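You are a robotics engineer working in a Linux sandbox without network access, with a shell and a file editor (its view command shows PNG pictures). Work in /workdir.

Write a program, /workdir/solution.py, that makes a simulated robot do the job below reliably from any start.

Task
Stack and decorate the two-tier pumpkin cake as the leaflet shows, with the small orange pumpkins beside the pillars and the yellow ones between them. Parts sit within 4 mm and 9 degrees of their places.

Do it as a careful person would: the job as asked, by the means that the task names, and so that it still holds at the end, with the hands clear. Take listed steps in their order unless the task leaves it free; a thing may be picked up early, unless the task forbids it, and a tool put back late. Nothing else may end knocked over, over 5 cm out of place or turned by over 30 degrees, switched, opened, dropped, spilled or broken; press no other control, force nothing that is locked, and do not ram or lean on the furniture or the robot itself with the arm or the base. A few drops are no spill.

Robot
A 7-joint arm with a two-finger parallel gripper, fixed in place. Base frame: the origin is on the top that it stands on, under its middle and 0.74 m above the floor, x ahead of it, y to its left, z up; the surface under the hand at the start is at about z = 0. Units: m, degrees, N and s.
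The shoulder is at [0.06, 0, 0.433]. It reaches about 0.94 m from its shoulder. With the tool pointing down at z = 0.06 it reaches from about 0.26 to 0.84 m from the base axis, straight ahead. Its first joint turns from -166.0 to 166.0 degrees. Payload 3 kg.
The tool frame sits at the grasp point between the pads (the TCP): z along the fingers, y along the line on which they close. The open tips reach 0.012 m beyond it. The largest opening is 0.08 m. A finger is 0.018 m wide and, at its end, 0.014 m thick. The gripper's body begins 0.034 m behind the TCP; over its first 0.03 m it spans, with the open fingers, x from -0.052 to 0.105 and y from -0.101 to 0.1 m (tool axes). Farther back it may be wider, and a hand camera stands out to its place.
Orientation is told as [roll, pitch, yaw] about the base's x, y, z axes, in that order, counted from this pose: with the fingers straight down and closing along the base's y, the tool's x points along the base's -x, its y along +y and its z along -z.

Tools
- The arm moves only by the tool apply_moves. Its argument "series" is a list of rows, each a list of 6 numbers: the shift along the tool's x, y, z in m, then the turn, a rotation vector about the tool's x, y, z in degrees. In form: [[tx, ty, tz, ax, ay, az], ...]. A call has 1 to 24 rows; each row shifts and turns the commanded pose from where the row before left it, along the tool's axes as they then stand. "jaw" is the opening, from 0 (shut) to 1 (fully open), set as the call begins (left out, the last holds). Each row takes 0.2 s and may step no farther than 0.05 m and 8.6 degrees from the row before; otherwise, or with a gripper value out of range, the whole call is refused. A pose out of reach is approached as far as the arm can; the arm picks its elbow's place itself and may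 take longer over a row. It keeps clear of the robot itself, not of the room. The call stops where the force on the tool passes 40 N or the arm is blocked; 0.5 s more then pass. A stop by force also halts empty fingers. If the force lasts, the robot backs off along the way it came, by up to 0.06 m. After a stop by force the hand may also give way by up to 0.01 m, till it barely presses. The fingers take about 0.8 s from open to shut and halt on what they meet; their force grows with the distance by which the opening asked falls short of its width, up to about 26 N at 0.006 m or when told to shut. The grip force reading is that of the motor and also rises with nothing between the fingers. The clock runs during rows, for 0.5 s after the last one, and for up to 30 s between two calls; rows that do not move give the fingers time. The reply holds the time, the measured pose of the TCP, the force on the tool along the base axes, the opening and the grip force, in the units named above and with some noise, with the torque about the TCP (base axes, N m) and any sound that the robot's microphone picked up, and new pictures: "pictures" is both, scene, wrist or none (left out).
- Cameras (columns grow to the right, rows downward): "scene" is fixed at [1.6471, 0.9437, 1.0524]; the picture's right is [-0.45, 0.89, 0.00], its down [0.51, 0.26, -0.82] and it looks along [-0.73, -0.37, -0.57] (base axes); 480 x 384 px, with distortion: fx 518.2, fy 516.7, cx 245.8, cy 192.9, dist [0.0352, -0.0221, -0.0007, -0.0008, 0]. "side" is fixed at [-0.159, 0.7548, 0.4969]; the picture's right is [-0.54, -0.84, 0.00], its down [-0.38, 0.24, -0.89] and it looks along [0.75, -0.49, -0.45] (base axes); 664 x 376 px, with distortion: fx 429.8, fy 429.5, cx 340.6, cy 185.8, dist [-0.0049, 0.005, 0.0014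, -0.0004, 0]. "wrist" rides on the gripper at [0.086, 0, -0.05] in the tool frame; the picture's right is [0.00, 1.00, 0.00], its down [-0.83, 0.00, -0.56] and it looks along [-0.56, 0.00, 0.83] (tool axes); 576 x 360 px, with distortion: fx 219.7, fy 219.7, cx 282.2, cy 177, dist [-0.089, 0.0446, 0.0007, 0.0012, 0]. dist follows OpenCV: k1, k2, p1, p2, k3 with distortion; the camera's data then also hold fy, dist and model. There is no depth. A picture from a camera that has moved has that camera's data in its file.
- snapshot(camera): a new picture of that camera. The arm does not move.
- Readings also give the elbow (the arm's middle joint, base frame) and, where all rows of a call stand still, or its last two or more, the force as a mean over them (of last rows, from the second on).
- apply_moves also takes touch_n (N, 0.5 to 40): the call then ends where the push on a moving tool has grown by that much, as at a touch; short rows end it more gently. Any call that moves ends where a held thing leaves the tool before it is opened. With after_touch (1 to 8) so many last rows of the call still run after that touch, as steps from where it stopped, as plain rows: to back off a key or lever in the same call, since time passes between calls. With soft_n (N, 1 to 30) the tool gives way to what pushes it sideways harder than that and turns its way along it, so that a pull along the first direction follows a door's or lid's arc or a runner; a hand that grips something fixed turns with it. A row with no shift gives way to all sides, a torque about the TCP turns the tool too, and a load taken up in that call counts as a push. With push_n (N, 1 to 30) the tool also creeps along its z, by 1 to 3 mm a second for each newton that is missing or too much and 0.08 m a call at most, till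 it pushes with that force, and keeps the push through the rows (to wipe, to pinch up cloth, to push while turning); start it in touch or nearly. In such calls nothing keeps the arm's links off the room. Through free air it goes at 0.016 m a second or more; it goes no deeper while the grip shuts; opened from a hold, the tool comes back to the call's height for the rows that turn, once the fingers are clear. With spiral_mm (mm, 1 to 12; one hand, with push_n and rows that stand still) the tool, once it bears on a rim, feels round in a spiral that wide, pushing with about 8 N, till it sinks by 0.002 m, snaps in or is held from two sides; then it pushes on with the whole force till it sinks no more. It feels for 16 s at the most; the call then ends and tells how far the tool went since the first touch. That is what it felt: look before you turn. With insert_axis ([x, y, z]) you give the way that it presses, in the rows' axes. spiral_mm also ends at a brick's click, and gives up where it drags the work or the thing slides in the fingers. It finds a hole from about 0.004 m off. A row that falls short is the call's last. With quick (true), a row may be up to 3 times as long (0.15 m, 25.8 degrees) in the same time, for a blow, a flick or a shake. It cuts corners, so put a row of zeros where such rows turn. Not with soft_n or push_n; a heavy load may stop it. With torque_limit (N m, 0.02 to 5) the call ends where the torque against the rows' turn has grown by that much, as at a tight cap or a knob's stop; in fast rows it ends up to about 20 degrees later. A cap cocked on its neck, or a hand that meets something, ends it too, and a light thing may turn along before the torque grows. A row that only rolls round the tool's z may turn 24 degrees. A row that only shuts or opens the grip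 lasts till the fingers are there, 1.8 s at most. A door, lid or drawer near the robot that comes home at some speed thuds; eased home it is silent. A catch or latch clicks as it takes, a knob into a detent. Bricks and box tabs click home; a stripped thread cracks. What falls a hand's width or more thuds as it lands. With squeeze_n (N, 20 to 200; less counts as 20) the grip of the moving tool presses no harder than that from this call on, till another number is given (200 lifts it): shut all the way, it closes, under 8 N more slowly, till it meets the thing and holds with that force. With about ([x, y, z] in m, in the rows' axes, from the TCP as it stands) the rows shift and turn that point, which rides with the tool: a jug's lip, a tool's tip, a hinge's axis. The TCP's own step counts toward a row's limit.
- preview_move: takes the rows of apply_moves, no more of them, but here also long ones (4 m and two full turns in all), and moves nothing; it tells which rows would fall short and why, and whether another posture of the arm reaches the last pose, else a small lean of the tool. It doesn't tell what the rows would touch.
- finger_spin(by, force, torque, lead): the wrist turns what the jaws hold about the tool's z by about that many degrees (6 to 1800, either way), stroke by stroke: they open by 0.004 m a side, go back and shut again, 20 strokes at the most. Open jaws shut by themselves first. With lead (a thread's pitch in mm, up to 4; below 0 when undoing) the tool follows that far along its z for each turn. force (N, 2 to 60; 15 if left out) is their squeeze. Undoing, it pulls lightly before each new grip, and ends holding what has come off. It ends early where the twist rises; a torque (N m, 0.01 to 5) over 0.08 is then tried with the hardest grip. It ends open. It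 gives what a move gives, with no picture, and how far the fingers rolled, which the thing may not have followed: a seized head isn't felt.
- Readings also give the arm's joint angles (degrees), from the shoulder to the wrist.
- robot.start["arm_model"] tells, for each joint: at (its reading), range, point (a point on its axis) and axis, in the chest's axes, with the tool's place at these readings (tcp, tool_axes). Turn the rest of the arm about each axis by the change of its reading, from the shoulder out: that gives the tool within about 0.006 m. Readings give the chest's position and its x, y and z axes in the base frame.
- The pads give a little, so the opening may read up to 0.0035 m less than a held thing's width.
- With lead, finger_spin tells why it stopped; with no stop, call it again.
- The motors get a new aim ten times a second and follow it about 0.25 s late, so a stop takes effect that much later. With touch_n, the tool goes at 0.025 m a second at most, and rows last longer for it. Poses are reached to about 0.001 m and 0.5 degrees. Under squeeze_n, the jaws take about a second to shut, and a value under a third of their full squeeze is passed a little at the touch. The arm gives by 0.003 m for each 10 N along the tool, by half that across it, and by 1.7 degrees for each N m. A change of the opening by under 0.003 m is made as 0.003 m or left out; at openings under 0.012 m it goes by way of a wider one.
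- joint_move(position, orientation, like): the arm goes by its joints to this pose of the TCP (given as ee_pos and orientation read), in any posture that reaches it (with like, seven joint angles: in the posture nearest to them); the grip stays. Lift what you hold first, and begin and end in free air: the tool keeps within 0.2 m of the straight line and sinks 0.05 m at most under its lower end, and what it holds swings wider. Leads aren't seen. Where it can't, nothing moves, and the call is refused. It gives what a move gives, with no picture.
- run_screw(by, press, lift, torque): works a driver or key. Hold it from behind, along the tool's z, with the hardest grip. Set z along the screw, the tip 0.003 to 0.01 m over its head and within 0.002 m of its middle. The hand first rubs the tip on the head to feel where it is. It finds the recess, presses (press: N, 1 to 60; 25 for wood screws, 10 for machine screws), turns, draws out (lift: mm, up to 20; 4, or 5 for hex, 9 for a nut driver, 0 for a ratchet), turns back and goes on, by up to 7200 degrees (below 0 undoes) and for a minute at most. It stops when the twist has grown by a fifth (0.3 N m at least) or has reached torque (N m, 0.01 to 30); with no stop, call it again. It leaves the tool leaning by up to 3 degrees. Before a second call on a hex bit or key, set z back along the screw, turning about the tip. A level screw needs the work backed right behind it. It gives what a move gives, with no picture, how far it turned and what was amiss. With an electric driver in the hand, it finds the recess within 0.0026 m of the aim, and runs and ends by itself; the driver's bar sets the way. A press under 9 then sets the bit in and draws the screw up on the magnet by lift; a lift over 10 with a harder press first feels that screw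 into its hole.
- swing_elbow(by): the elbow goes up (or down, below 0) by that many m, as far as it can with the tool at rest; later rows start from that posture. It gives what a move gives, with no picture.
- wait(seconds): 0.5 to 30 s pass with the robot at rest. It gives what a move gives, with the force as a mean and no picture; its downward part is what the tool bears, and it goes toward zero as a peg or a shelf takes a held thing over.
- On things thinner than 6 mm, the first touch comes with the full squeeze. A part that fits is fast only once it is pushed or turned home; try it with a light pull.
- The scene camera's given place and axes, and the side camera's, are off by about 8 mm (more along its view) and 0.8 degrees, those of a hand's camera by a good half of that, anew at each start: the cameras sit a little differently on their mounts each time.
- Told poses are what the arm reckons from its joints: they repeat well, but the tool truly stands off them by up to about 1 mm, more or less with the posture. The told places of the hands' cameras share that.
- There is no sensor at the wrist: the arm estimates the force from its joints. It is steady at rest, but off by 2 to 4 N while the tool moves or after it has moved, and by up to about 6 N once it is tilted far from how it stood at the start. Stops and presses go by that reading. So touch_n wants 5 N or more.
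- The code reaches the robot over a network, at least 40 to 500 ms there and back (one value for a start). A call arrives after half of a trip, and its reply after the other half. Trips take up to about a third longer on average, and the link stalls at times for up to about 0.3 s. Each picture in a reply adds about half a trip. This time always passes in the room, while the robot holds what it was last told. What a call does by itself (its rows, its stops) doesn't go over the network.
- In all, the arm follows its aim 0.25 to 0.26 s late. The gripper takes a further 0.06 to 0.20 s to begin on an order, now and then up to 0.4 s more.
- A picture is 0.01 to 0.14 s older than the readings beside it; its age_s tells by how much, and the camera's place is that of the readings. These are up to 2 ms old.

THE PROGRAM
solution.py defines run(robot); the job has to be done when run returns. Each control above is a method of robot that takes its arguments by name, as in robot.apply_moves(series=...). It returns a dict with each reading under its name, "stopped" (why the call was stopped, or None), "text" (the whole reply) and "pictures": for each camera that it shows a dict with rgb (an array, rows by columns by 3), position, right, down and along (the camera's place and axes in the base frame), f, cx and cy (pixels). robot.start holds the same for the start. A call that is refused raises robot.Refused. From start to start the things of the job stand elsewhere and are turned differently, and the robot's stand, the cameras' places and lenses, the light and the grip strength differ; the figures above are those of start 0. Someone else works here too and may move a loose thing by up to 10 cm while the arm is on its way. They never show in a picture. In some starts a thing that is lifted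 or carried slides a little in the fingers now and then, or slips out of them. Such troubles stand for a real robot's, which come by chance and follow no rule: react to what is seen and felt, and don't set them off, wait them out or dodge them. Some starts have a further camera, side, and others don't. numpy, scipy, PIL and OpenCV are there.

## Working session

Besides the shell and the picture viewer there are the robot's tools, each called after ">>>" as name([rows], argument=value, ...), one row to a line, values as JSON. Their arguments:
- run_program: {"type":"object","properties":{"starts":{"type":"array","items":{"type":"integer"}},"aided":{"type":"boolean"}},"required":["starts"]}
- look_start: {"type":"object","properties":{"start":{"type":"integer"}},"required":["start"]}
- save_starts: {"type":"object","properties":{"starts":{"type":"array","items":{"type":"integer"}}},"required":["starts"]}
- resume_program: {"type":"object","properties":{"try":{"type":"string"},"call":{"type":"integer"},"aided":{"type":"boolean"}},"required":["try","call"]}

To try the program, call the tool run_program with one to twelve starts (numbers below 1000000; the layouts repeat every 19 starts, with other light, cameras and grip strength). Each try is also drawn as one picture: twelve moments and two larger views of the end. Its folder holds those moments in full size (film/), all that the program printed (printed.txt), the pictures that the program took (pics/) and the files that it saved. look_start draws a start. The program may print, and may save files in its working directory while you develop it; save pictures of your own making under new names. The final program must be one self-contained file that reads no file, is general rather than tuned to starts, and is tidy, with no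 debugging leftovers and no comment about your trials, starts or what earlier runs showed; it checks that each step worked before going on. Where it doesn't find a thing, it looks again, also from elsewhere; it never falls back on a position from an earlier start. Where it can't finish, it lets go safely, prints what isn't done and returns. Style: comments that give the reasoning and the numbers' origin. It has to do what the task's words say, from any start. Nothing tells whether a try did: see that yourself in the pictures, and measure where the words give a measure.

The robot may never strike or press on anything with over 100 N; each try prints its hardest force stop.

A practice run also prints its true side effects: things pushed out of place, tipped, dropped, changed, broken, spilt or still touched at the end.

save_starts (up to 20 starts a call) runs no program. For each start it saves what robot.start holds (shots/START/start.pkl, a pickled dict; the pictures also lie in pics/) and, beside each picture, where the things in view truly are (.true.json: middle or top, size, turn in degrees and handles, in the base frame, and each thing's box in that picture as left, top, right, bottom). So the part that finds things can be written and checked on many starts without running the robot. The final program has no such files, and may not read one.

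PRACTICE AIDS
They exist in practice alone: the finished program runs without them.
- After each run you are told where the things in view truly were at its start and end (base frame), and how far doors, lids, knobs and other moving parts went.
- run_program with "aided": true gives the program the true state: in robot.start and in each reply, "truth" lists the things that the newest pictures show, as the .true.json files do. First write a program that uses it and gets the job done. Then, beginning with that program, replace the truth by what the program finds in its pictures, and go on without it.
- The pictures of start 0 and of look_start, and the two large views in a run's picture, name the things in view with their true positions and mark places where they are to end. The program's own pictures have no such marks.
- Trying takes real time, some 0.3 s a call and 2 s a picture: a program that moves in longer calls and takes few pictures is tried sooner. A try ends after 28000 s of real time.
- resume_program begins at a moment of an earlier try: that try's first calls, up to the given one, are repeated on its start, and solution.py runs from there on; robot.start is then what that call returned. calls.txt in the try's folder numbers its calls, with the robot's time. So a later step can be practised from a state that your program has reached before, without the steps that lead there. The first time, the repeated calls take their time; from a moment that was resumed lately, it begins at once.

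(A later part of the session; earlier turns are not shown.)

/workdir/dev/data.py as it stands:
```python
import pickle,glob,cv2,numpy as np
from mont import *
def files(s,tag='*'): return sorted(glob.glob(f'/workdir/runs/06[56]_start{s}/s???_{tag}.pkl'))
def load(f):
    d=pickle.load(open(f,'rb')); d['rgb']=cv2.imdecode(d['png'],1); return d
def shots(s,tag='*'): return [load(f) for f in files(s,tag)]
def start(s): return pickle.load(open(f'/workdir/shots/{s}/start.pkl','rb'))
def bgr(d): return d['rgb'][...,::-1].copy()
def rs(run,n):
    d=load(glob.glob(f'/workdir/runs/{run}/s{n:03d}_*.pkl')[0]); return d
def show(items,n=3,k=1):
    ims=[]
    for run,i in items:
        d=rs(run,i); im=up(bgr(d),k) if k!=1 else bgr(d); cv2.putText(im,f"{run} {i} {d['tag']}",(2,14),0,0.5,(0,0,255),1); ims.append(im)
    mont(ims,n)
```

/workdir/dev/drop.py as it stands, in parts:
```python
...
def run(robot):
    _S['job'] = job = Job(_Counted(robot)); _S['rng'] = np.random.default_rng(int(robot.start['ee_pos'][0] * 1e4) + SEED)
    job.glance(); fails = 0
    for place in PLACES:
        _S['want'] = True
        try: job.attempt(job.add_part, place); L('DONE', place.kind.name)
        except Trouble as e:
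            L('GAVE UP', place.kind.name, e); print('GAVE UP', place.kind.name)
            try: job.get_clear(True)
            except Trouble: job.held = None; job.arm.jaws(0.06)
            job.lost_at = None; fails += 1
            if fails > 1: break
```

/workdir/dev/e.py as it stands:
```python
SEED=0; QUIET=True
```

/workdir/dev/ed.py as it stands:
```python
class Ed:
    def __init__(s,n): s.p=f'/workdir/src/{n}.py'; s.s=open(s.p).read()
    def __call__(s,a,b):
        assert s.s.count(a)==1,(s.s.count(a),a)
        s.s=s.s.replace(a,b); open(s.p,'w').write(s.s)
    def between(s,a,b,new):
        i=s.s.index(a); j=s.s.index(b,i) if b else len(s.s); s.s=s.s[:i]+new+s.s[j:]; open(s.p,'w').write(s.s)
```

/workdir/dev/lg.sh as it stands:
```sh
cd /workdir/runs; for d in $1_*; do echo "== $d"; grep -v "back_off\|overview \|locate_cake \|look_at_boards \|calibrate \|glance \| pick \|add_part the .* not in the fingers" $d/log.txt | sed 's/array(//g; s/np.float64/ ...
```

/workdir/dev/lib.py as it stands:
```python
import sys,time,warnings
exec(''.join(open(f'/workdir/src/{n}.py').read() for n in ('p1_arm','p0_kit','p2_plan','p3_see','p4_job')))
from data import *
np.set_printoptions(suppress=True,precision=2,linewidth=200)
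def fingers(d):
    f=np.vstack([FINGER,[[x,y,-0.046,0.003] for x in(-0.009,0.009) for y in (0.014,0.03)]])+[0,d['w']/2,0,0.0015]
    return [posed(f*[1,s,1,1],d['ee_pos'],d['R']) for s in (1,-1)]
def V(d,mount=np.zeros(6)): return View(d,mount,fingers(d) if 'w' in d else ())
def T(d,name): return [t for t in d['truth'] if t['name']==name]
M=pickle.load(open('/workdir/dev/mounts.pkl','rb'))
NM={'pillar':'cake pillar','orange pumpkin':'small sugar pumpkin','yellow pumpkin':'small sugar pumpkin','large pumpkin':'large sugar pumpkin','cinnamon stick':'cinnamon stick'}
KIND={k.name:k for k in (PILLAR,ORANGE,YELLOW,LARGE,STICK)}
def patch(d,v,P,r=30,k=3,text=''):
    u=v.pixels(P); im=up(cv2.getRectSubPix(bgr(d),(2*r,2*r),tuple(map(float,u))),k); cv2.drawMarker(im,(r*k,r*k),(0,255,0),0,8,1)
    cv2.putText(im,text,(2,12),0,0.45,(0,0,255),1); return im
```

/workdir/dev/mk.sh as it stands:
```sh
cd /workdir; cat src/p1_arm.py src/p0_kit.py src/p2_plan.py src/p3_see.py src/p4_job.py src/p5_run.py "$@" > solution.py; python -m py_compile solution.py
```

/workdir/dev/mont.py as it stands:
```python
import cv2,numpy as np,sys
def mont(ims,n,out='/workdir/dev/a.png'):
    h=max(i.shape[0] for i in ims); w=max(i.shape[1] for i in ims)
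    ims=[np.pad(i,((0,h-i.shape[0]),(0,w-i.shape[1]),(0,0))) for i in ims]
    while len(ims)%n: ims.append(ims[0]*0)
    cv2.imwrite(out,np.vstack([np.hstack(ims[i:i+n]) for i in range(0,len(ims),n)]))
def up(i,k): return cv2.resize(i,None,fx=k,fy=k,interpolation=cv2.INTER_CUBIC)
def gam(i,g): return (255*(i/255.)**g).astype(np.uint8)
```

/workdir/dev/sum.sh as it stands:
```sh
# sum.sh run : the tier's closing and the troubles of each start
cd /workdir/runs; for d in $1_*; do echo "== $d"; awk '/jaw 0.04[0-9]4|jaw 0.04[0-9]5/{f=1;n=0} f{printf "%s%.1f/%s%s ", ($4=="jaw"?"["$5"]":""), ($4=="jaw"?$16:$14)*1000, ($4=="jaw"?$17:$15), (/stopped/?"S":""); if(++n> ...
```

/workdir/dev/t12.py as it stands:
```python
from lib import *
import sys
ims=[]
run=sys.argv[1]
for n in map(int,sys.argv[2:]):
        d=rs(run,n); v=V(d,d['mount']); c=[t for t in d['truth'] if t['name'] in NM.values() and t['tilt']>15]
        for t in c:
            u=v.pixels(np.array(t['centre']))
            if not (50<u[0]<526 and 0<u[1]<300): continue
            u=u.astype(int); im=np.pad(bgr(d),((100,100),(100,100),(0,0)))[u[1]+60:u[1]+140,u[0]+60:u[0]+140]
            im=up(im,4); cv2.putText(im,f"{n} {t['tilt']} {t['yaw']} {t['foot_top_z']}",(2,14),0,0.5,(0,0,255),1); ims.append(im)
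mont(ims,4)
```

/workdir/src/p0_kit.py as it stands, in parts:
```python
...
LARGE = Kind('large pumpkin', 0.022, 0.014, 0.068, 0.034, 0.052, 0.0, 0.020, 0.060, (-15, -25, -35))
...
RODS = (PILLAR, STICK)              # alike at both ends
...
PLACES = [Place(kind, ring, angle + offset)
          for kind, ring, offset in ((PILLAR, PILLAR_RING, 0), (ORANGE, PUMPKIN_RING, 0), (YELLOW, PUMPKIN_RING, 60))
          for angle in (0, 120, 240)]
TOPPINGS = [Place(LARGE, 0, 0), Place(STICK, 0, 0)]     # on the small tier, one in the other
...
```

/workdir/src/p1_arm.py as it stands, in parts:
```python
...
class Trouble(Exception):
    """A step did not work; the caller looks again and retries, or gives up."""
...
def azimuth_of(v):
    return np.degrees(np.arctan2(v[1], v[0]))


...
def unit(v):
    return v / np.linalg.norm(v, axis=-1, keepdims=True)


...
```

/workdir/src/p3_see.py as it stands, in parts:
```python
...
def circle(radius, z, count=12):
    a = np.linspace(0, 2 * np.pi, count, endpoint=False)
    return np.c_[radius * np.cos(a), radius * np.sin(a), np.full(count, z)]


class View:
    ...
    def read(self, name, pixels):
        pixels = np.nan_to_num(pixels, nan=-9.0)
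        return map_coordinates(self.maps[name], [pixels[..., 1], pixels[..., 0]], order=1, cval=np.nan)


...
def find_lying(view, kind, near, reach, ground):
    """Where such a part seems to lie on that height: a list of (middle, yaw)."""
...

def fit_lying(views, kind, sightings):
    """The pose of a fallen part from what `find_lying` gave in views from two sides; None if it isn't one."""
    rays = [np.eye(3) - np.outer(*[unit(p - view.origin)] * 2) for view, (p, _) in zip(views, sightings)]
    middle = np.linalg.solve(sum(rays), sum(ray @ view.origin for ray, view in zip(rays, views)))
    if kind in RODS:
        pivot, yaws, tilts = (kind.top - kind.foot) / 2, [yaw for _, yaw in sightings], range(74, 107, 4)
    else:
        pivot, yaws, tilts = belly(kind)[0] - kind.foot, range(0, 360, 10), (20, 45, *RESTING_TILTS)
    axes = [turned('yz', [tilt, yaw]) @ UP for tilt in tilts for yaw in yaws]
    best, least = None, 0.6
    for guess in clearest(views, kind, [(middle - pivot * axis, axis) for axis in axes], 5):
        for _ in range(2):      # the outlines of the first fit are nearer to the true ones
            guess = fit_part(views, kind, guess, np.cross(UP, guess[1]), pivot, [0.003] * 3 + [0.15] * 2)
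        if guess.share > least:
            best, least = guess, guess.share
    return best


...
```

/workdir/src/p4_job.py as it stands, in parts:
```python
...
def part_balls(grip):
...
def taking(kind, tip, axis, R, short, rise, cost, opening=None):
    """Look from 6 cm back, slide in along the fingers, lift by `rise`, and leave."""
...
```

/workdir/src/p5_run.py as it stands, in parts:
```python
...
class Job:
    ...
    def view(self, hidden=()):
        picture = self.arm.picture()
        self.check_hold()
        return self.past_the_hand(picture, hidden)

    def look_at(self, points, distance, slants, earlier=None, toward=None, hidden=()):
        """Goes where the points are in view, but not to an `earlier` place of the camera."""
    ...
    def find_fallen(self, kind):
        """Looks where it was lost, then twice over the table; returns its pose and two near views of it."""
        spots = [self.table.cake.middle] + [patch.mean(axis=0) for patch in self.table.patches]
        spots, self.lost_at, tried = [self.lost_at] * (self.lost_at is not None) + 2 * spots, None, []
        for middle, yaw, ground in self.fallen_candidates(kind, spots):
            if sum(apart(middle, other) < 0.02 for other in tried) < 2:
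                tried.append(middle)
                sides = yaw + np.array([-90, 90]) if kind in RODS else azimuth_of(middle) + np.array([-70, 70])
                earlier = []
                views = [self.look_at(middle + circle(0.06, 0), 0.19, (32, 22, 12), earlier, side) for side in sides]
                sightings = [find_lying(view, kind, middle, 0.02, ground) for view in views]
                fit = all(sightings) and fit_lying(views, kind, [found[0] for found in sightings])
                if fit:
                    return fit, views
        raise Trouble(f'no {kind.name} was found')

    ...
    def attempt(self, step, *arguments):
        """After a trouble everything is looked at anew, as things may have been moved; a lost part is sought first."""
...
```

View /workdir/dev/a.png

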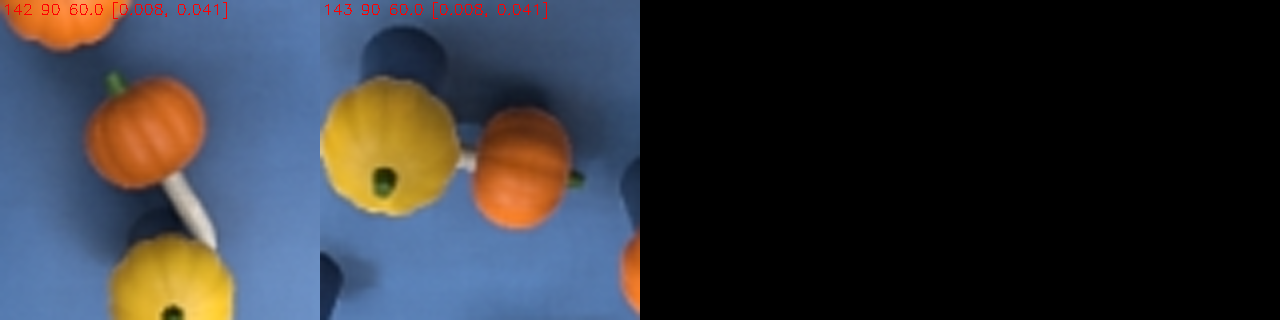

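```bash
cd /workdir/dev; cat > e1.py <<'E'
from ed import Ed
e=Ed('p5_run')
e.between('''                sides = yaw + np.array([-90, 90])''','''        raise Trouble(f'no {kind.name} was found')''','''                earlier, sides = [], (yaw if kind in RODS else azimuth_of(middle)) + np.array([-90, 90, 0])
                views = [self.look_at(middle + circle(0.06, 0), 0.19, (32, 22, 12), earlier, side) for side in sides]
                sightings = [(view, *found) for view in views for found in find_lying(view, kind, middle, 0.02, ground)[:1]]
                fit = len(sightings) > 1 and fit_lying(kind, *zip(*sightings))
                if fit:
                    return fit, views
''')
e('returns its pose and two near views of it','returns its pose and some near views of it')
e=Ed('p3_see')
e('''def fit_lying(views, kind, sightings):
    """The pose of a fallen part from what `find_lying` gave in views from two sides; None if it isn't one."""
    rays = [np.eye(3) - np.outer(*[unit(p - view.origin)] * 2) for view, (p, _) in zip(views, sightings)]''',
'''def fit_lying(kind, views, middles, yaws):
    """The pose of a fallen part from what `find_lying` gave in views from several sides; None if it isn't one."""
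    rays = [np.eye(3) - np.outer(*[unit(p - view.origin)] * 2) for view, p in zip(views, middles)]''')
e('''        pivot, yaws, tilts = (kind.top - kind.foot) / 2, [yaw for _, yaw in sightings], range(74, 107, 4)''','''        pivot, tilts = (kind.top - kind.foot) / 2, range(74, 107, 4)''')
s=open('drop.py').read()
s=s.replace("for place in PLACES:\n        _S['want'] = True\n","for place in PLACES + TOPPINGS:\n        _S['want'] = place.kind.name[0] in WHICH\n        if place.kind is LARGE:\n            if fails: break\n            job.attempt(job.stack_tier)\n")
open('drop.py','w').write(s)
E
python e1.py; cd ..; echo "SEED=1; QUIET=True; WHICH='poylc'" > dev/e.py; sh dev/mk.sh dev/debug.py dev/drop.py dev/e.py
```

```text
(no output)
```

>>> run_program(starts=[2,4], aided=true)

```text
start 2: the program ran to its end; ended at 1101 s after 512 calls; force stops 0; side effects: none; picture: runs/182_start2/film.png
truly, at the start (base frame, m): cake pillar middle [0.682, 0.393, 0.07], turned 175.0 degrees; cake pillar middle [0.747, 0.386, 0.07], turned 175.0 degrees; cake pillar middle [0.812, 0.38, 0.07], turned 175.0 degrees; small sugar pumpkin middle [0.234, 0.394, 0.036], turned -177.0 degrees; small sugar pumpkin middle [0.169, 0.39, 0.036], turned -177.0 degrees; small sugar pumpkin middle [0.173, 0.325, 0.036], turned -177.0 degrees; small sugar pumpkin middle [0.238, 0.329, 0.036], turned -177.0 degrees; small sugar pumpkin middle [0.104, 0.386, 0.036], turned -177.0 degrees; small sugar pumpkin middle [0.108, 0.322, 0.036], turned -177.0 degrees; small cake tier middle [0.733, 0.237, 0.073], turned 175.0 degrees; large sugar pumpkin middle [0.218, 0.233, 0.041], turned -177.0 degrees; cinnamon stick middle [0.134, 0.228, 0.032], turned -177.0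 degrees; cake leaflet middle [0.403, -0.033, 0.133], turned 173.0 degrees; large cake tier middle [0.465, 0.255, 0.039], turned -180.0 degrees
truly, at the end (base frame, m): cake pillar middle [0.465, 0.21, 0.069], turned -157.0 degrees; cake pillar middle [0.504, 0.278, 0.069], turned -62.0 degrees; cake pillar middle [0.742, 0.355, 0.019], turned 121.0 degrees; small sugar pumpkin middle [0.339, 0.383, 0.017], turned 105.0 degrees; small sugar pumpkin middle [0.169, 0.39, 0.036], turned -177.0 degrees; small sugar pumpkin middle [0.299, 0.338, 0.017], turned -179.0 degrees; small sugar pumpkin middle [0.238, 0.329, 0.036], turned -177.0 degrees; small sugar pumpkin middle [0.465, 0.174, 0.079], turned 33.0 degrees; small sugar pumpkin middle [0.108, 0.322, 0.036], turned -177.0 degrees; small cake tier middle [0.733, 0.237, 0.073], turned 175.0 degrees; large sugar pumpkin middle [0.218, 0.233, 0.041], turned -177.0 degrees; cinnamon stick middle [0.134, 0.228, 0.032], turned -177.0 degrees; large cake tier middle [0.465, 0.255, 0.039], turned -180.0 degrees; decoration board middle [0.176, 0.28, 0.017], turned -177.0 degrees; cake leaflet middle [0.403, -0.033, 0.133], turned 173.0 degrees; tier board middle [0.736, 0.272, 0.026], turned 175.0 degrees
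GAVE UP pillar
GAVE UP orange pumpkin

start 4: the program ran to its end; ended at 1217 s after 519 calls; force stops 0; side effects: none; picture: runs/182_start4/film.png
truly, at the start (base frame, m): cake pillar middle [0.699, 0.398, 0.07], turned 180.0 degrees; cake pillar middle [0.764, 0.398, 0.07], turned 180.0 degrees; cake pillar middle [0.829, 0.397, 0.07], turned 180.0 degrees; small sugar pumpkin middle [0.262, 0.381, 0.036], turned 177.0 degrees; small sugar pumpkin middle [0.197, 0.384, 0.036], turned 177.0 degrees; small sugar pumpkin middle [0.194, 0.319, 0.036], turned 177.0 degrees; small sugar pumpkin middle [0.259, 0.316, 0.036], turned 177.0 degrees; small sugar pumpkin middle [0.132, 0.387, 0.036], turned 177.0 degrees; small sugar pumpkin middle [0.129, 0.322, 0.036], turned 177.0 degrees; small cake tier middle [0.763, 0.248, 0.073], turned 180.0 degrees; large sugar pumpkin middle [0.23, 0.223, 0.041], turned 177.0 degrees; cinnamon stick middle [0.145, 0.227, 0.032], turned 177.0 degrees; large cake tier middle [0.465, 0.255, 0.039], turned -180.0 degrees; decoration board middle [0.192, 0.274, 0.017], turned 177.0 degrees
truly, at the end (base frame, m): cake pillar middle [0.503, 0.277, 0.07], turned -54.0 degrees; cake pillar middle [0.425, 0.278, 0.07], turned 110.0 degrees; cake pillar middle [0.602, 0.346, 0.014], turned -52.0 degrees; small sugar pumpkin middle [0.339, 0.355, 0.017], turned 97.0 degrees; small sugar pumpkin middle [0.197, 0.384, 0.036], turned 177.0 degrees; small sugar pumpkin middle [0.312, 0.315, 0.018], turned -23.0 degrees; small sugar pumpkin middle [0.259, 0.316, 0.036], turned 177.0 degrees; small sugar pumpkin middle [0.535, 0.295, 0.08], turned 138.0 degrees; small sugar pumpkin middle [0.129, 0.322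, 0.036], turned 177.0 degrees; small cake tier middle [0.764, 0.25, 0.073], turned 179.0 degrees; large sugar pumpkin middle [0.23, 0.223, 0.041], turned 177.0 degrees; cinnamon stick middle [0.145, 0.227, 0.032], turned 177.0 degrees; decoration board middle [0.192, 0.274, 0.017], turned 177.0 degrees; large cake tier middle [0.465, 0.255, 0.039], turned -180.0 degrees; cake leaflet middle [0.504, -0.032, 0.133], turned 176.0 degrees
GAVE UP pillar
GAVE UP orange pumpkin
```

```bash
cd /workdir; sh dev/lg.sh 182 | grep -v "come_over (\|set_in \[" | cut -c1-125 | head -120
```

```text
== 182_start2
50 c25 DROP pillar [616.1 329.6 236.6]
68 c33 find_fallen pillar ([676.5, 349.4, 19.6]), 'err', [-0.5, -0.4, -0.6]), 'tilt', 90, 90, 'share', (0.95))
96 c40 pick_up 0.0139 70 [94.8 0. 40.7]
96 c40 TROUBLE in come_over there is no free way to the hole pic 11
108 c46 put_back 
128 c58 find_fallen pillar ([742.5, 331. , 19.4]), 'err', [-0.5, -0. , -0.4]), 'tilt', 90, 90, 'share', (0.79))
160 c66 pick_up 0.0139 -75 [-97.8 -0. 34.3]
179 c81 STOP apply_moves row 2: TOUCH [1.2, -2.7, 2.9]
182 c82 TROUBLE in set_in the pillar stuck in its hole pic 16
214 c105 STOP apply_moves row 2: TOUCH [3.2, 0.1, 5.2]
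217 c106 TROUBLE in set_in the pillar stuck in its hole pic 21
234 c115 put_back 
254 c123 find_fallen pillar ([708.3, 153.8, 23.4]), 'err', [-0.3, -0.8, -4.4]), 'tilt', 96, 90, 'share', (0.69))
276 c130 pick_up 0.0139 -64 [-91. -0. 43.8]
290 c140 enters MISS
298 c147 enters MISS
307 c155 STOP apply_moves row 4: TOUCH [-1.0, -2.9, 0.8]
314 c159 DONE pillar
332 c170 DROP pillar [591.2 313.9 234.1]
349 c178 find_fallen pillar ([626.4, 338.8, 16.9]), 'err', [-0.4, -0.8, 0.1]), 'tilt', 81, 80, 'share', (0.93))
369 c185 pick_up 0.0139 -119 [-88.3 0. -40. ]
369 c185 TROUBLE in come_over there is no free way to the hole pic 32
384 c193 put_back 
400 c201 find_fallen pillar ([674.3, 356. , 19.6]), 'err', [-0.3, 0. , -0.6]), 'tilt', 90, 90, 'share', (0.93))
422 c208 pick_up 0.0139 -85 [-100.7 -0. 17.2]
448 c228 DONE pillar
468 c241 DROP pillar [705.4 330. 225.9]
488 c249 find_fallen pillar ([742.6, 355.3, 19.8]), 'err', [-0.6, -0.3, -0.8]), 'tilt', 90, 90, 'share', (0.92))
488 c249 TROUBLE in pick_up there is no free way to the fallen pillar pic 43
578 c279 find_fallen pillar ([742.5, 355.2, 19.7]), 'err', [-0.5, -0.2, -0.7]), 'tilt', 90, 90, 'share', (0.93))
578 c279 TROUBLE in pick_up there is no free way to the fallen pillar pic 58
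664 c309 find_fallen pillar ([742.6, 355.2, 19.5]), 'err', [-0.6, -0.2, -0.5]), 'tilt', 90, 90, 'share', (0.9))
664 c309 TROUBLE in pick_up there is no free way to the fallen pillar pic 73
739 c339 find_fallen pillar ([742.6, 355.4, 19.8]), 'err', [-0.6, -0.4, -0.8]), 'tilt', 90, 90, 'share', (0.91))
739 c339 TROUBLE in pick_up there is no free way to the fallen pillar pic 87
739 c339 GAVE UP pillar there is no free way to the fallen pillar
774 c350 DROP orange pumpkin [298.4 329.7 146.7]
793 c358 find_fallen orange pumpkin ([339.4, 383.5, 17.3]), 'err', [-0.4, -0.5, -0.3]), 'tilt', 136, 136, 'share', (0.86))
793 c358 TROUBLE in pick_up there is no free way to the fallen orange pumpkin pic 92
879 c406 DONE orange pumpkin
898 c419 DROP orange pumpkin [282.8 299.2 136.9]
917 c427 find_fallen orange pumpkin ([339.6, 383.4, 17.5]), 'err', [-0.6, -0.4, -0.5]), 'tilt', 136, 136, 'share', (0.9))
917 c427 TROUBLE in pick_up there is no free way to the fallen orange pumpkin pic 110
1032 c481 find_fallen orange pumpkin ([339.6, 383.4, 17.7]), 'err', [-0.6, -0.4, -0.7]), 'tilt', 136, 136, 'share', (0.91))
1032 c481 TROUBLE in pick_up there is no free way to the fallen orange pumpkin pic 136
1101 c512 find_fallen orange pumpkin ([339.5, 383.4, 17.3]), 'err', [-0.5, -0.4, -0.3]), 'tilt', 136, 136, 'share', (0.89))
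1101 c512 TROUBLE in pick_up there is no free way to the fallen orange pumpkin pic 151
1101 c512 GAVE UP orange pumpkin there is no free way to the fallen orange pumpkin
== 182_start4
52 c25 DROP pillar [643.4 330. 230.1]
73 c33 find_fallen pillar ([697.2, 328.9, 19.4]), 'err', [-0.2, 1.1, -0.4]), 'tilt', 90, 90, 'share', (0.92))
103 c40 pick_up 0.014 65 [91.2 -0. 46.3]
103 c40 TROUBLE in come_over there is no free way to the hole pic 11
116 c46 put_back 
119 c48 CHANGE tier board [0.763, 0.283, 0.026] 180.0 -> [0.764, 0.285, 0.026] 179.0
139 c58 find_fallen pillar ([767.4, 359.8, 19.8]), 'err', [-0.4, 0.2, -0.8]), 'tilt', 91, 90, 'share', (0.82))
166 c67 pick_up 0.014 -76 [-98. 0. 33.4]
195 c86 DONE pillar
217 c99 DROP pillar [663.5 330. 220.7]
235 c107 find_fallen pillar ([668. , 334.2, 19.6]), 'err', [-0. , 0.8, -0.6]), 'tilt', 91, 90, 'share', (0.92))
258 c115 pick_up 0.014 -96 [-100.5 -0. -10. ]
296 c139 DONE pillar
320 c152 DROP pillar [564.1 293.4 229.3]
341 c160 find_fallen pillar ([600.2, 344.9, 14.3]), 'err', [-0.2, 1.1, -0.3]), 'tilt', 97, 97, 'share', (0.83))
352 c164 STOP apply_moves row 9: TOUCH [0.9, -0.9, 1.1]
354 c164 TROUBLE in pick_up the fingers did not get down beside the pillar pic 31
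435 c195 find_fallen pillar ([601. , 344.9, 14.4]), 'err', [ 0. , 1.1, -0.4]), 'tilt', 97, 97, 'share', (0.94))
445 c199 STOP apply_moves row 9: TOUCH [1.6, 0.1, -0.5]
448 c199 TROUBLE in pick_up the fingers did not get down beside the pillar pic 46
517 c228 find_fallen pillar ([601.2, 345.1, 14.2]), 'err', [-0.2, 0.9, -0.2]), 'tilt', 97, 97, 'share', (0.79))
529 c232 STOP apply_moves row 9: TOUCH [1.7, 0.8, 0.8]
531 c232 TROUBLE in pick_up the fingers did not get down beside the pillar pic 60
604 c261 find_fallen pillar ([601.4, 345. , 14.5]), 'err', [-0.4, 1. , -0.5]), 'tilt', 97, 97, 'share', (0.85))
616 c265 STOP apply_moves row 9: TOUCH [1.2, -0.4, 0.3]
619 c265 TROUBLE in pick_up the fingers did not get down beside the pillar pic 74
693 c294 find_fallen pillar ([602. , 345.2, 14.2]), 'err', [-1. , 0.8, -0.2]), 'tilt', 97, 97, 'share', (0.82))
707 c298 STOP apply_moves row 9: TOUCH [0.9, -0.3, 0.3]
710 c298 TROUBLE in pick_up the fingers did not get down beside the pillar pic 88
780 c327 find_fallen pillar ([602.1, 345.4, 14.3]), 'err', [-0.1, 0.6, -0.3]), 'tilt', 97, 97, 'share', (0.86))
793 c331 STOP apply_moves row 9: TOUCH [1.3, 0.4, 0.7]
796 c331 TROUBLE in pick_up the fingers did not get down beside the pillar pic 102
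796 c331 GAVE UP pillar the fingers did not get down beside the pillar
820 c345 DROP orange pumpkin [311.2 329.6 143.8]
840 c353 find_fallen orange pumpkin ([339.5, 355. , 17.7]), 'err', [-0.5, -0. , -0.7]), 'tilt', 136, 136, 'share', (0.9))
840 c353 TROUBLE in pick_up there is no free way to the fallen orange pumpkin pic 107
932 c399 DONE orange pumpkin
952 c411 DROP orange pumpkin [369.8 277.8 135.3]
972 c419 find_fallen orange pumpkin ([339.5, 355.6, 17.2]), 'err', [-0.5, -0.6, -0.2]), 'tilt', 138, 136, 'share', (0.96))
972 c419 TROUBLE in pick_up there is no free way to the fallen orange pumpkin pic 125
1158 c496 find_fallen orange pumpkin ([339.6, 355.4, 17.5]), 'err', [-0.6, -0.4, -0.5]), 'tilt', 136, 136, 'share', (0.94))
1158 c496 TROUBLE in pick_up there is no free way to the fallen orange pumpkin pic 162
1217 c519 GAVE UP orange pumpkin the orange pumpkin is not where it was
```

```bash
cd /workdir/dev; cat > e1.py <<'E'
from ed import Ed
e=Ed('p4_job')
e('''        yield taking(kind, tip, axis, R, short, 0.02, cost, opening)
''','''        way = taking(kind, tip, axis, R, short, 0.02, cost, opening)
        if (part_balls(way.note) @ [0, 0, 1, -1]).min() > -0.033:      # clear of the gripper's body
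            yield way
''')
E
python e1.py; cd ..; sh dev/mk.sh dev/debug.py
```

```text
(no output)
```

>>> run_program(starts=[15,25,27,1], aided=true)

```text
start 15: the program ran to its end; ended at 740 s after 466 calls; force stops 0; side effects: none; picture: runs/183_start15/film.png
truly, at the start (base frame, m): cake pillar middle [0.698, 0.315, 0.07], turned -166.0 degrees; cake pillar middle [0.762, 0.331, 0.07], turned -166.0 degrees; cake pillar middle [0.825, 0.347, 0.07], turned -166.0 degrees; small sugar pumpkin middle [0.254, 0.372, 0.036], turned -178.0 degrees; small sugar pumpkin middle [0.189, 0.37, 0.036], turned -178.0 degrees; small sugar pumpkin middle [0.191, 0.305, 0.036], turned -178.0 degrees; small sugar pumpkin middle [0.256, 0.307, 0.036], turned -178.0 degrees; small sugar pumpkin middle [0.124, 0.368, 0.036], turned -178.0 degrees; small sugar pumpkin middle [0.126, 0.303, 0.036], turned -178.0 degrees; small cake tier middle [0.798, 0.186, 0.073], turned -166.0 degrees; large sugar pumpkin middle [0.234, 0.212, 0.041], turned -178.0 degrees; cinnamon stick middle [0.149, 0.209, 0.032], turned -178.0 degrees; large cake tier middle [0.465, 0.205, 0.039], turned -180.0 degrees; cake leaflet middle [0.435, -0.077, 0.133], turned 178.0 degrees; decoration board middle [0.193, 0.26, 0.017], turned -178.0 degrees; tier board middle [0.79, 0.22, 0.026], turned -166.0 degrees
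truly, at the end (base frame, m): cake pillar middle [0.426, 0.228, 0.07], turned -35.0 degrees; cake pillar middle [0.465, 0.16, 0.07], turned -112.0 degrees; cake pillar middle [0.504, 0.227, 0.07], turned -86.0 degrees; small sugar pumpkin middle [0.395, 0.245, 0.08], turned -149.0 degrees; small sugar pumpkin middle [0.395, 0.165, 0.08], turned 133.0 degrees; small sugar pumpkin middle [0.535, 0.245, 0.08], turned -173.0 degrees; small sugar pumpkin middle [0.535, 0.165, 0.08], turned 123.0 degrees; small sugar pumpkin middle [0.465, 0.124, 0.08], turned 31.0 degrees; small sugar pumpkin middle [0.465, 0.286, 0.08], turned -163.0 degrees; small cake tier middle [0.464, 0.205, 0.147], turned -60.0 degrees; large sugar pumpkin middle [0.464, 0.206, 0.186], turned 117.0 degrees; cinnamon stick middle [0.465, 0.207, 0.219], turned 133.0 degrees; large cake tier middle [0.465, 0.205, 0.039], turned 180.0 degrees; cake leaflet middle [0.435, -0.077, 0.133], turned 178.0 degrees; decoration board middle [0.193, 0.26, 0.017], turned -178.0 degrees; tier board middle [0.791, 0.22, 0.026], turned -166.0 degrees
TROUBLE stack_tier the small tier sits loosely in the grip

start 25: the program ran to its end; ended at 612 s after 379 calls; force stops 0; side effects: none; picture: runs/183_start25/film.png
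truly, at the start (base frame, m): cake pillar middle [0.676, 0.378, 0.07], turned -177.0 degrees; cake pillar middle [0.741, 0.381, 0.07], turned -177.0 degrees; cake pillar middle [0.805, 0.385, 0.07], turned -177.0 degrees; small sugar pumpkin middle [0.255, 0.394, 0.036], turned -174.0 degrees; small sugar pumpkin middle [0.19, 0.387, 0.036], turned -174.0 degrees; small sugar pumpkin middle [0.197, 0.322, 0.036], turned -174.0 degrees; small sugar pumpkin middle [0.262, 0.33, 0.036], turned -174.0 degrees; small sugar pumpkin middle [0.126, 0.38, 0.036], turned -174.0 degrees; small sugar pumpkin middle [0.133, 0.315, 0.036], turned -174.0 degrees; small cake tier middle [0.749, 0.232, 0.073], turned -177.0 degrees; large sugar pumpkin middle [0.248, 0.232, 0.041], turned -174.0 degrees; cinnamon stick middle [0.163, 0.223, 0.032], turned -174.0 degrees; decoration board middle [0.203, 0.278, 0.017], turned -174.0 degrees; large cake tier middle [0.465, 0.255, 0.039], turned 180.0 degrees
truly, at the end (base frame, m): cake pillar middle [0.426, 0.278, 0.07], turned -46.0 degrees; cake pillar middle [0.465, 0.21, 0.07], turned -119.0 degrees; cake pillar middle [0.504, 0.278, 0.07], turned -112.0 degrees; small sugar pumpkin middle [0.394, 0.295, 0.08], turned 171.0 degrees; small sugar pumpkin middle [0.395, 0.215, 0.08], turned 154.0 degrees; small sugar pumpkin middle [0.535, 0.296, 0.08], turned 153.0 degrees; small sugar pumpkin middle [0.536, 0.215, 0.08], turned 143.0 degrees; small sugar pumpkin middle [0.465, 0.174, 0.08], turned 36.0 degrees; small sugar pumpkin middle [0.464, 0.336, 0.08], turned 162.0 degrees; small cake tier middle [0.464, 0.255, 0.148], turned -60.0 degrees; large sugar pumpkin middle [0.464, 0.255, 0.188], turned 121.0 degrees;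 cinnamon stick middle [0.464, 0.256, 0.221], turned 126.0 degrees; large cake tier middle [0.465, 0.255, 0.039], turned -180.0 degrees; cake leaflet middle [0.462, -0.028, 0.133], turned 179.0 degrees; tier board middle [0.747, 0.267, 0.026], turned -177.0 degrees; decoration board middle [0.203, 0.278, 0.017], turned -174.0 degrees

start 27: the program ran to its end; ended at 620 s after 417 calls; force stops 0; side effects: none; picture: runs/183_start27/film.png
truly, at the start (base frame, m): cake pillar middle [0.686, 0.39, 0.07], turned 174.0 degrees; cake pillar middle [0.75, 0.383, 0.07], turned 174.0 degrees; cake pillar middle [0.815, 0.376, 0.07], turned 174.0 degrees; small sugar pumpkin middle [0.258, 0.399, 0.036], turned 172.0 degrees; small sugar pumpkin middle [0.194, 0.408, 0.036], turned 172.0 degrees; small sugar pumpkin middle [0.185, 0.343, 0.036], turned 172.0 degrees; small sugar pumpkin middle [0.249, 0.334, 0.036], turned 172.0 degrees; small sugar pumpkin middle [0.13, 0.416, 0.036], turned 172.0 degrees; small sugar pumpkin middle [0.121, 0.352, 0.036], turned 172.0 degrees; small cake tier middle [0.734, 0.234, 0.073], turned 174.0 degrees; large sugar pumpkin middle [0.212, 0.244, 0.041], turned 172.0 degrees; cinnamon stick middle [0.128, 0.255, 0.032], turned 172.0 degrees; cake leaflet middle [0.448, -0.025, 0.133], turned 177.0 degrees; large cake tier middle [0.465, 0.255, 0.039], turned 180.0 degrees
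truly, at the end (base frame, m): cake pillar middle [0.466, 0.211, 0.07], turned -102.0 degrees; cake pillar middle [0.504, 0.278, 0.07], turned -141.0 degrees; cake pillar middle [0.427, 0.278, 0.07], turned -67.0 degrees; small sugar pumpkin middle [0.465, 0.174, 0.08], turned -7.0 degrees; small sugar pumpkin middle [0.536, 0.214, 0.08], turned 51.0 degrees; small sugar pumpkin middle [0.395, 0.295, 0.08], turned -113.0 degrees; small sugar pumpkin middle [0.465, 0.336, 0.08], turned -169.0 degrees; small sugar pumpkin middle [0.535, 0.295, 0.08], turned 129.0 degrees; small sugar pumpkin middle [0.395, 0.215, 0.08], turned 128.0 degrees; small cake tier middle [0.465, 0.255, 0.148], turned -60.0 degrees; large sugar pumpkin middle [0.465, 0.256, 0.188], turned 92.0 degrees; cinnamon stick middle [0.465, 0.255, 0.221], turned 128.0 degrees; large cake tier middle [0.465, 0.255, 0.039], turned 180.0 degrees; cake leaflet middle [0.448, -0.025, 0.133], turned 177.0 degrees; tier board middle [0.738, 0.268, 0.026], turned 174.0 degrees; decoration board middle [0.179, 0.298, 0.017], turned 172.0 degrees
TROUBLE pick the orange pumpkin is not in the fingers
TROUBLE pick_up the orange pumpkin stands in a holder

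start 1: the program ran to its end; ended at 827 s after 438 calls; force stops 0; side effects: none; picture: runs/183_start1/film.png
truly, at the start (base frame, m): cake pillar middle [0.724, -0.263, 0.07], turned 140.0 degrees; cake pillar middle [0.773, -0.305, 0.07], turned 140.0 degrees; cake pillar middle [0.823, -0.348, 0.07], turned 140.0 degrees; small sugar pumpkin middle [0.424, 0.072, 0.036], turned 138.0 degrees; small sugar pumpkin middle [0.376, 0.116, 0.036], turned 138.0 degrees; small sugar pumpkin middle [0.332, 0.068, 0.036], turned 138.0 degrees; small sugar pumpkin middle [0.38, 0.024, 0.036], turned 138.0 degrees; small sugar pumpkin middle [0.328, 0.16, 0.036], turned 138.0 degrees; small sugar pumpkin middle [0.284, 0.112, 0.036], turned 138.0 degrees; small cake tier middle [0.676, -0.42, 0.073], turned 140.0 degrees; large sugar pumpkin middle [0.297, -0.029, 0.041], turned 138.0 degrees; cinnamon stick middle [0.235, 0.028, 0.032], turned 138.0 degrees; large cake tier middle [0.474, -0.184, 0.039], turned 135.0 degrees; cake leaflet middle [0.275, -0.379, 0.133], turned 134.0 degrees; decoration board middle [0.302, 0.035, 0.017], turned 138.0 degrees
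truly, at the end (base frame, m): cake pillar middle [0.462, -0.14, 0.07], turned -95.0 degrees; cake pillar middle [0.442, -0.215, 0.07], turned -169.0 degrees; cake pillar middle [0.518, -0.196, 0.07], turned -144.0 degrees; small sugar pumpkin middle [0.453, -0.106, 0.08], turned 172.0 degrees; small sugar pumpkin middle [0.396, -0.162, 0.08], turned 93.0 degrees; small sugar pumpkin middle [0.552, -0.205, 0.08], turned -173.0 degrees; small sugar pumpkin middle [0.453, -0.045, 0.013], turned -124.0 degrees; small sugar pumpkin middle [0.416, -0.24, 0.08], turned -96.0 degrees; small sugar pumpkin middle [0.495, -0.262, 0.08], turned 47.0 degrees; small cake tier middle [0.676, -0.42, 0.073], turned 140.0 degrees; large sugar pumpkin middle [0.297, -0.029, 0.041], turned 138.0 degrees; cinnamon stick middle [0.235, 0.028, 0.032], turned 138.0 degrees; large cake tier middle [0.474, -0.184, 0.039], turned 135.0 degrees; decoration board middle [0.302, 0.035, 0.017], turned 138.0 degrees; cake leaflet middle [0.275, -0.379, 0.133], turned 134.0 degrees; tier board middle [0.699, -0.393, 0.026], turned 140.0 degrees
TROUBLE pick the yellow pumpkin is not in the fingers
TROUBLE pick_up there is no free way to the fallen yellow pumpkin
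TROUBLE pick_up there is no free way to the fallen yellow pumpkin
TROUBLE pick_up there is no free way to the fallen yellow pumpkin
TROUBLE pick_up there is no free way to the fallen yellow pumpkin
TROUBLE pick_up there is no free way to the fallen yellow pumpkin
TROUBLE pick_up there is no free way to the fallen yellow pumpkin
TROUBLE pick_up there is no free way to the fallen yellow pumpkin
TROUBLE pick_up there is no free way to the fallen yellow pumpkin
Stopped: there is no free way to the fallen yellow pumpkin. Not done: yellow pumpkin, large pumpkin, cinnamon stick, small tier
```

```bash
cd /workdir; sh dev/sum.sh 183
```

```text
== 183_start1

  299 c206 TROUBLE in pick the yellow pumpkin is not in the fingers pic 28
  315 c214 TROUBLE in pick_up there is no free way to the fallen yellow pumpkin pic 32
  421 c270 TROUBLE in pick_up there is no free way to the fallen yellow pumpkin pic 49
  487 c298 TROUBLE in pick_up there is no free way to the fallen yellow pumpkin pic 63
  556 c326 TROUBLE in pick_up there is no free way to the fallen yellow pumpkin pic 77
  624 c354 TROUBLE in pick_up there is no free way to the fallen yellow pumpkin pic 91
  691 c382 TROUBLE in pick_up there is no free way to the fallen yellow pumpkin pic 105
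  758 c410 TROUBLE in pick_up there is no free way to the fallen yellow pumpkin pic 119
  827 c438 TROUBLE in pick_up there is no free way to the fallen yellow pumpkin pic 133
== 183_start15
[0.0465]46.7/0.0 [0.0800]79.8/0.0 
[0.0445]45.0/0.1 [0.0800]80.0/0.1 
[0.0454]45.0/0.1 [0.0800]80.0/0.1 
[0.0455]45.0/0.0 [0.0800]80.0/0.1 
[0.0454]41.8/11.8S 46.2/2.4 46.2/2.3 46.2/2.1 46.2/2.4 46.2/2.3 46.2/2.1 46.2/2.6 46.7/3.3 46.7/3.6 46.7/3.0 46.7/3.1 46.7/3.6 46.7/3.1 46.7/3.0 46.7/3.4 46.7/3.5 46.7/4.0 46.7/3.5 46.7/3.3 46.7/3.3 46.7/3.5 46.7/3.6 46.7/3.7 46.7/3.6 46.7/3.6 46.7/3.1 
(0.3 -27. 40.4;-0.1 57.3 0.6) (0.8 -26.7 39.9;-0.1 57.3 0.6) (0.4 -26.6 40.2;-0.1 57.3 0.7) (0.5 -27.2 39.9;-0.1 57.3 1. ) (0.2 -27.5 38.3;-0.1 57.3 1.5) 
  468 c304 TROUBLE in stack_tier the small tier sits loosely in the grip pic 38
== 183_start25
[0.0474]46.9/0.1 [0.0800]80.1/0.1 
[0.0475]47.9/0.1 [0.0800]80.1/0.0 
[0.0474]48.3/2.9 48.3/2.4 48.3/2.4 48.3/2.2 48.3/2.7 48.3/2.8 48.3/2.9 48.3/2.9 48.6/3.7 48.6/3.5 48.6/3.8 48.6/4.3 48.6/3.8 48.6/3.0 48.6/3.7 48.6/3.2 48.6/2.9 48.6/3.5 48.6/3.8 48.6/3.1 48.6/3.1 48.6/3.4 48.6/3.5 48.6/3.7 48.6/3.2 48.6/2.8 48.6/3.3 
(0.1 -27.2 39. ;-0. 57.3 1. ) (-0.1 -27.1 39.3;-0.1 57.3 1. ) (-0. -27.3 38.9;-0.2 57.3 1.2) (0.5 -27.5 38.9;-0.2 57.3 1.2) (-1.1 -28. 37.8;-0.1 57.3 1.4) 
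== 183_start27
[0.0474]46.9/0.1 [0.0800]80.0/0.1 
[0.0475]48.1/0.0 [0.0800]80.0/0.1 
[0.0474]48.3/3.7 48.1/2.7 48.1/3.4 48.1/3.1 48.1/3.2 48.1/3.0 48.1/3.4 48.1/3.2 48.3/3.7 48.3/3.3 48.5/4.6 48.3/4.0 48.5/3.9 48.5/3.3 48.3/3.9 48.5/3.9 48.3/3.7 48.5/3.9 48.3/4.3 48.5/4.1 48.5/3.4 48.5/3.7 48.5/3.9 48.3/4.0 48.3/3.5 48.3/4.1 48.3/3.7 
(0.9 -27.3 37.5;0. 57.3 0.5) (0.5 -28.4 40. ;-0.4 57.3 2. ) (0.5 -28.2 39.9;0.1 57.3 2.1) (0.7 -28.3 40. ;0.1 57.3 2. ) (2. -28.3 40.7;0. 57.3 1.9) 
  199 c131 TROUBLE in pick the orange pumpkin is not in the fingers pic 19
  230 c145 TROUBLE in pick_up the orange pumpkin stands in a holder pic 26
```

```bash
cd /workdir/runs; sed -n '126,133p' 183_start27/all.txt | cut -c1-170; echo; sed -n '200,208p' 183_start1/all.txt | cut -c1-170; grep -A6 "c13[01] " 183_start27/log.txt | cut -c1-170 | head -12;  grep "c20[5-9] \|c21[0-4] " 183_start1/log.txt | cut -c1-170; cd ../dev; python t12.py 183_start1 30 31 32; cp a.png b.png; python -c "
from data import *
show([('183_start1',28),('183_start1',29),('183_start1',30),('183_start27',19),('183_start27',20),('183_start27',21)])"
```

```text
126 apply 1  192.0 [0.14, 0.4263, 0.1042] [0.2, 14.9, 45.1] [-0.3, -0.6, -0.6] 0.0401 0.0 
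127 apply 2  193.1 [0.1337, 0.4197, 0.07] [0.2, 15.0, 45.1] [-0.8, -0.6, -0.5] 0.0401 0.1 
128 apply 4  194.4 [0.1295, 0.4153, 0.0458] [0.1, 15.0, 45.0] [0.1, 0.1, 0.6] 0.0401 0.0 
129 apply 3 jaw 0.0000 196.0 [0.1291, 0.4152, 0.0466] [0.1, 15.0, 45.0] [0.3, -0.7, 1.7] 0.0241 28.0 
130 apply 4  197.4 [0.1289, 0.4149, 0.0676] [0.1, 15.0, 45.1] [0.5, -0.4, -0.6] 0.0241 28.2 
131 apply 3  198.6 [0.1293, 0.4153, 0.1175] [0.2, 14.9, 45.0] [0.3, 0.1, -0.4] 0.0 21.4 stopped in row 3: the held thing left th
132 joint 0  200.3 [0.1603, 0.4334, 0.2841] [0.2, 18.0, 30.3] [0.2, -0.2, -1.1] 0.0 21.9 
133 apply 1  201.0 [0.1604, 0.4334, 0.2842] [0.1, 18.1, 30.4] [0.3, -0.1, -1.1] 0.0 21.4 

200 joint 0  291.6 [0.3923, 0.0126, 0.1037] [0.1, 14.9, -45.0] [1.2, 0.1, -1.8] 0.0403 0.0 
201 apply 1  292.4 [0.3921, 0.0126, 0.1038] [0.1, 14.9, -45.0] [1.3, 0.1, -1.8] 0.0403 0.1 
202 apply 2  293.4 [0.3859, 0.019, 0.0703] [0.1, 14.9, -45.0] [1.7, -0.2, -1.3] 0.0403 0.1 
203 apply 4  294.8 [0.3809, 0.0232, 0.0453] [0.1, 14.9, -45.0] [1.0, 0.6, -1.1] 0.0403 0.0 
204 apply 3 jaw 0.0000 296.2 [0.3808, 0.0233, 0.0454] [0.1, 14.9, -45.0] [1.0, 0.6, -1.1] 0.0241 29.9 
205 apply 4  297.5 [0.3801, 0.0235, 0.0677] [0.1, 14.9, -45.0] [-0.1, -0.9, -2.4] 0.0241 30.2 
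206 apply 3  298.7 [0.3804, 0.0235, 0.1168] [0.0, 14.9, -45.0] [1.1, 0.6, -1.0] 0.0 22.8 stopped in row 3: the held thing left th
207 joint 0  300.7 [0.4168, 0.0233, 0.2846] [0.1, 17.8, 0.1] [1.0, -0.1, -3.0] 0.0 22.5 
208 apply 1  301.4 [0.4168, 0.0234, 0.2842] [0.0, 17.9, 0.1] [1.0, 0.0, -3.0] 0.0 22.9 
  197 c131    STOP apply_moves stopped in row 3: the held thing left the tool; the commanded pose is  [0.3, 0.1, -0.4]
  199 c131 TROUBLE in pick the orange pumpkin is not in the fingers pic 19
  199 c131 back_off 
  230 c145 find_fallen orange pumpkin (array([127.2, 416.7,  36. ]), 'err', array([1.8, 0.3, 0. ]), 'tilt', 21, 0, 'share', np.float64(0.77))
  230 c145 TROUBLE in pick_up the orange pumpkin stands in a holder pic 26
  230 c145 back_off 
  237 c147 overview [464.6 253.6   0. ] [450.8  74.3   0. ] [98, 117]
  240 c149 locate_cake [464.9 253.7   0. ] 269.9
  248 c153 look_at_boards [] 7 True pics 31
  298 c206    STOP apply_moves stopped in row 3: the held thing left the tool; the commanded pose is  [1.1, 0.6, -1.0]
  299 c206 TROUBLE in pick the yellow pumpkin is not in the fingers pic 28
  299 c206 back_off 
  315 c214 find_fallen yellow pumpkin (array([453.9, -45. ,  12.4]), 'err', array([-0.9,  0. ,  0.6]), 'tilt', 91, 90, 'share', np.float64(0.86))
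  315 c214 TROUBLE in pick_up there is no free way to the fallen yellow pumpkin pic 32
  315 c214 back_off 
```

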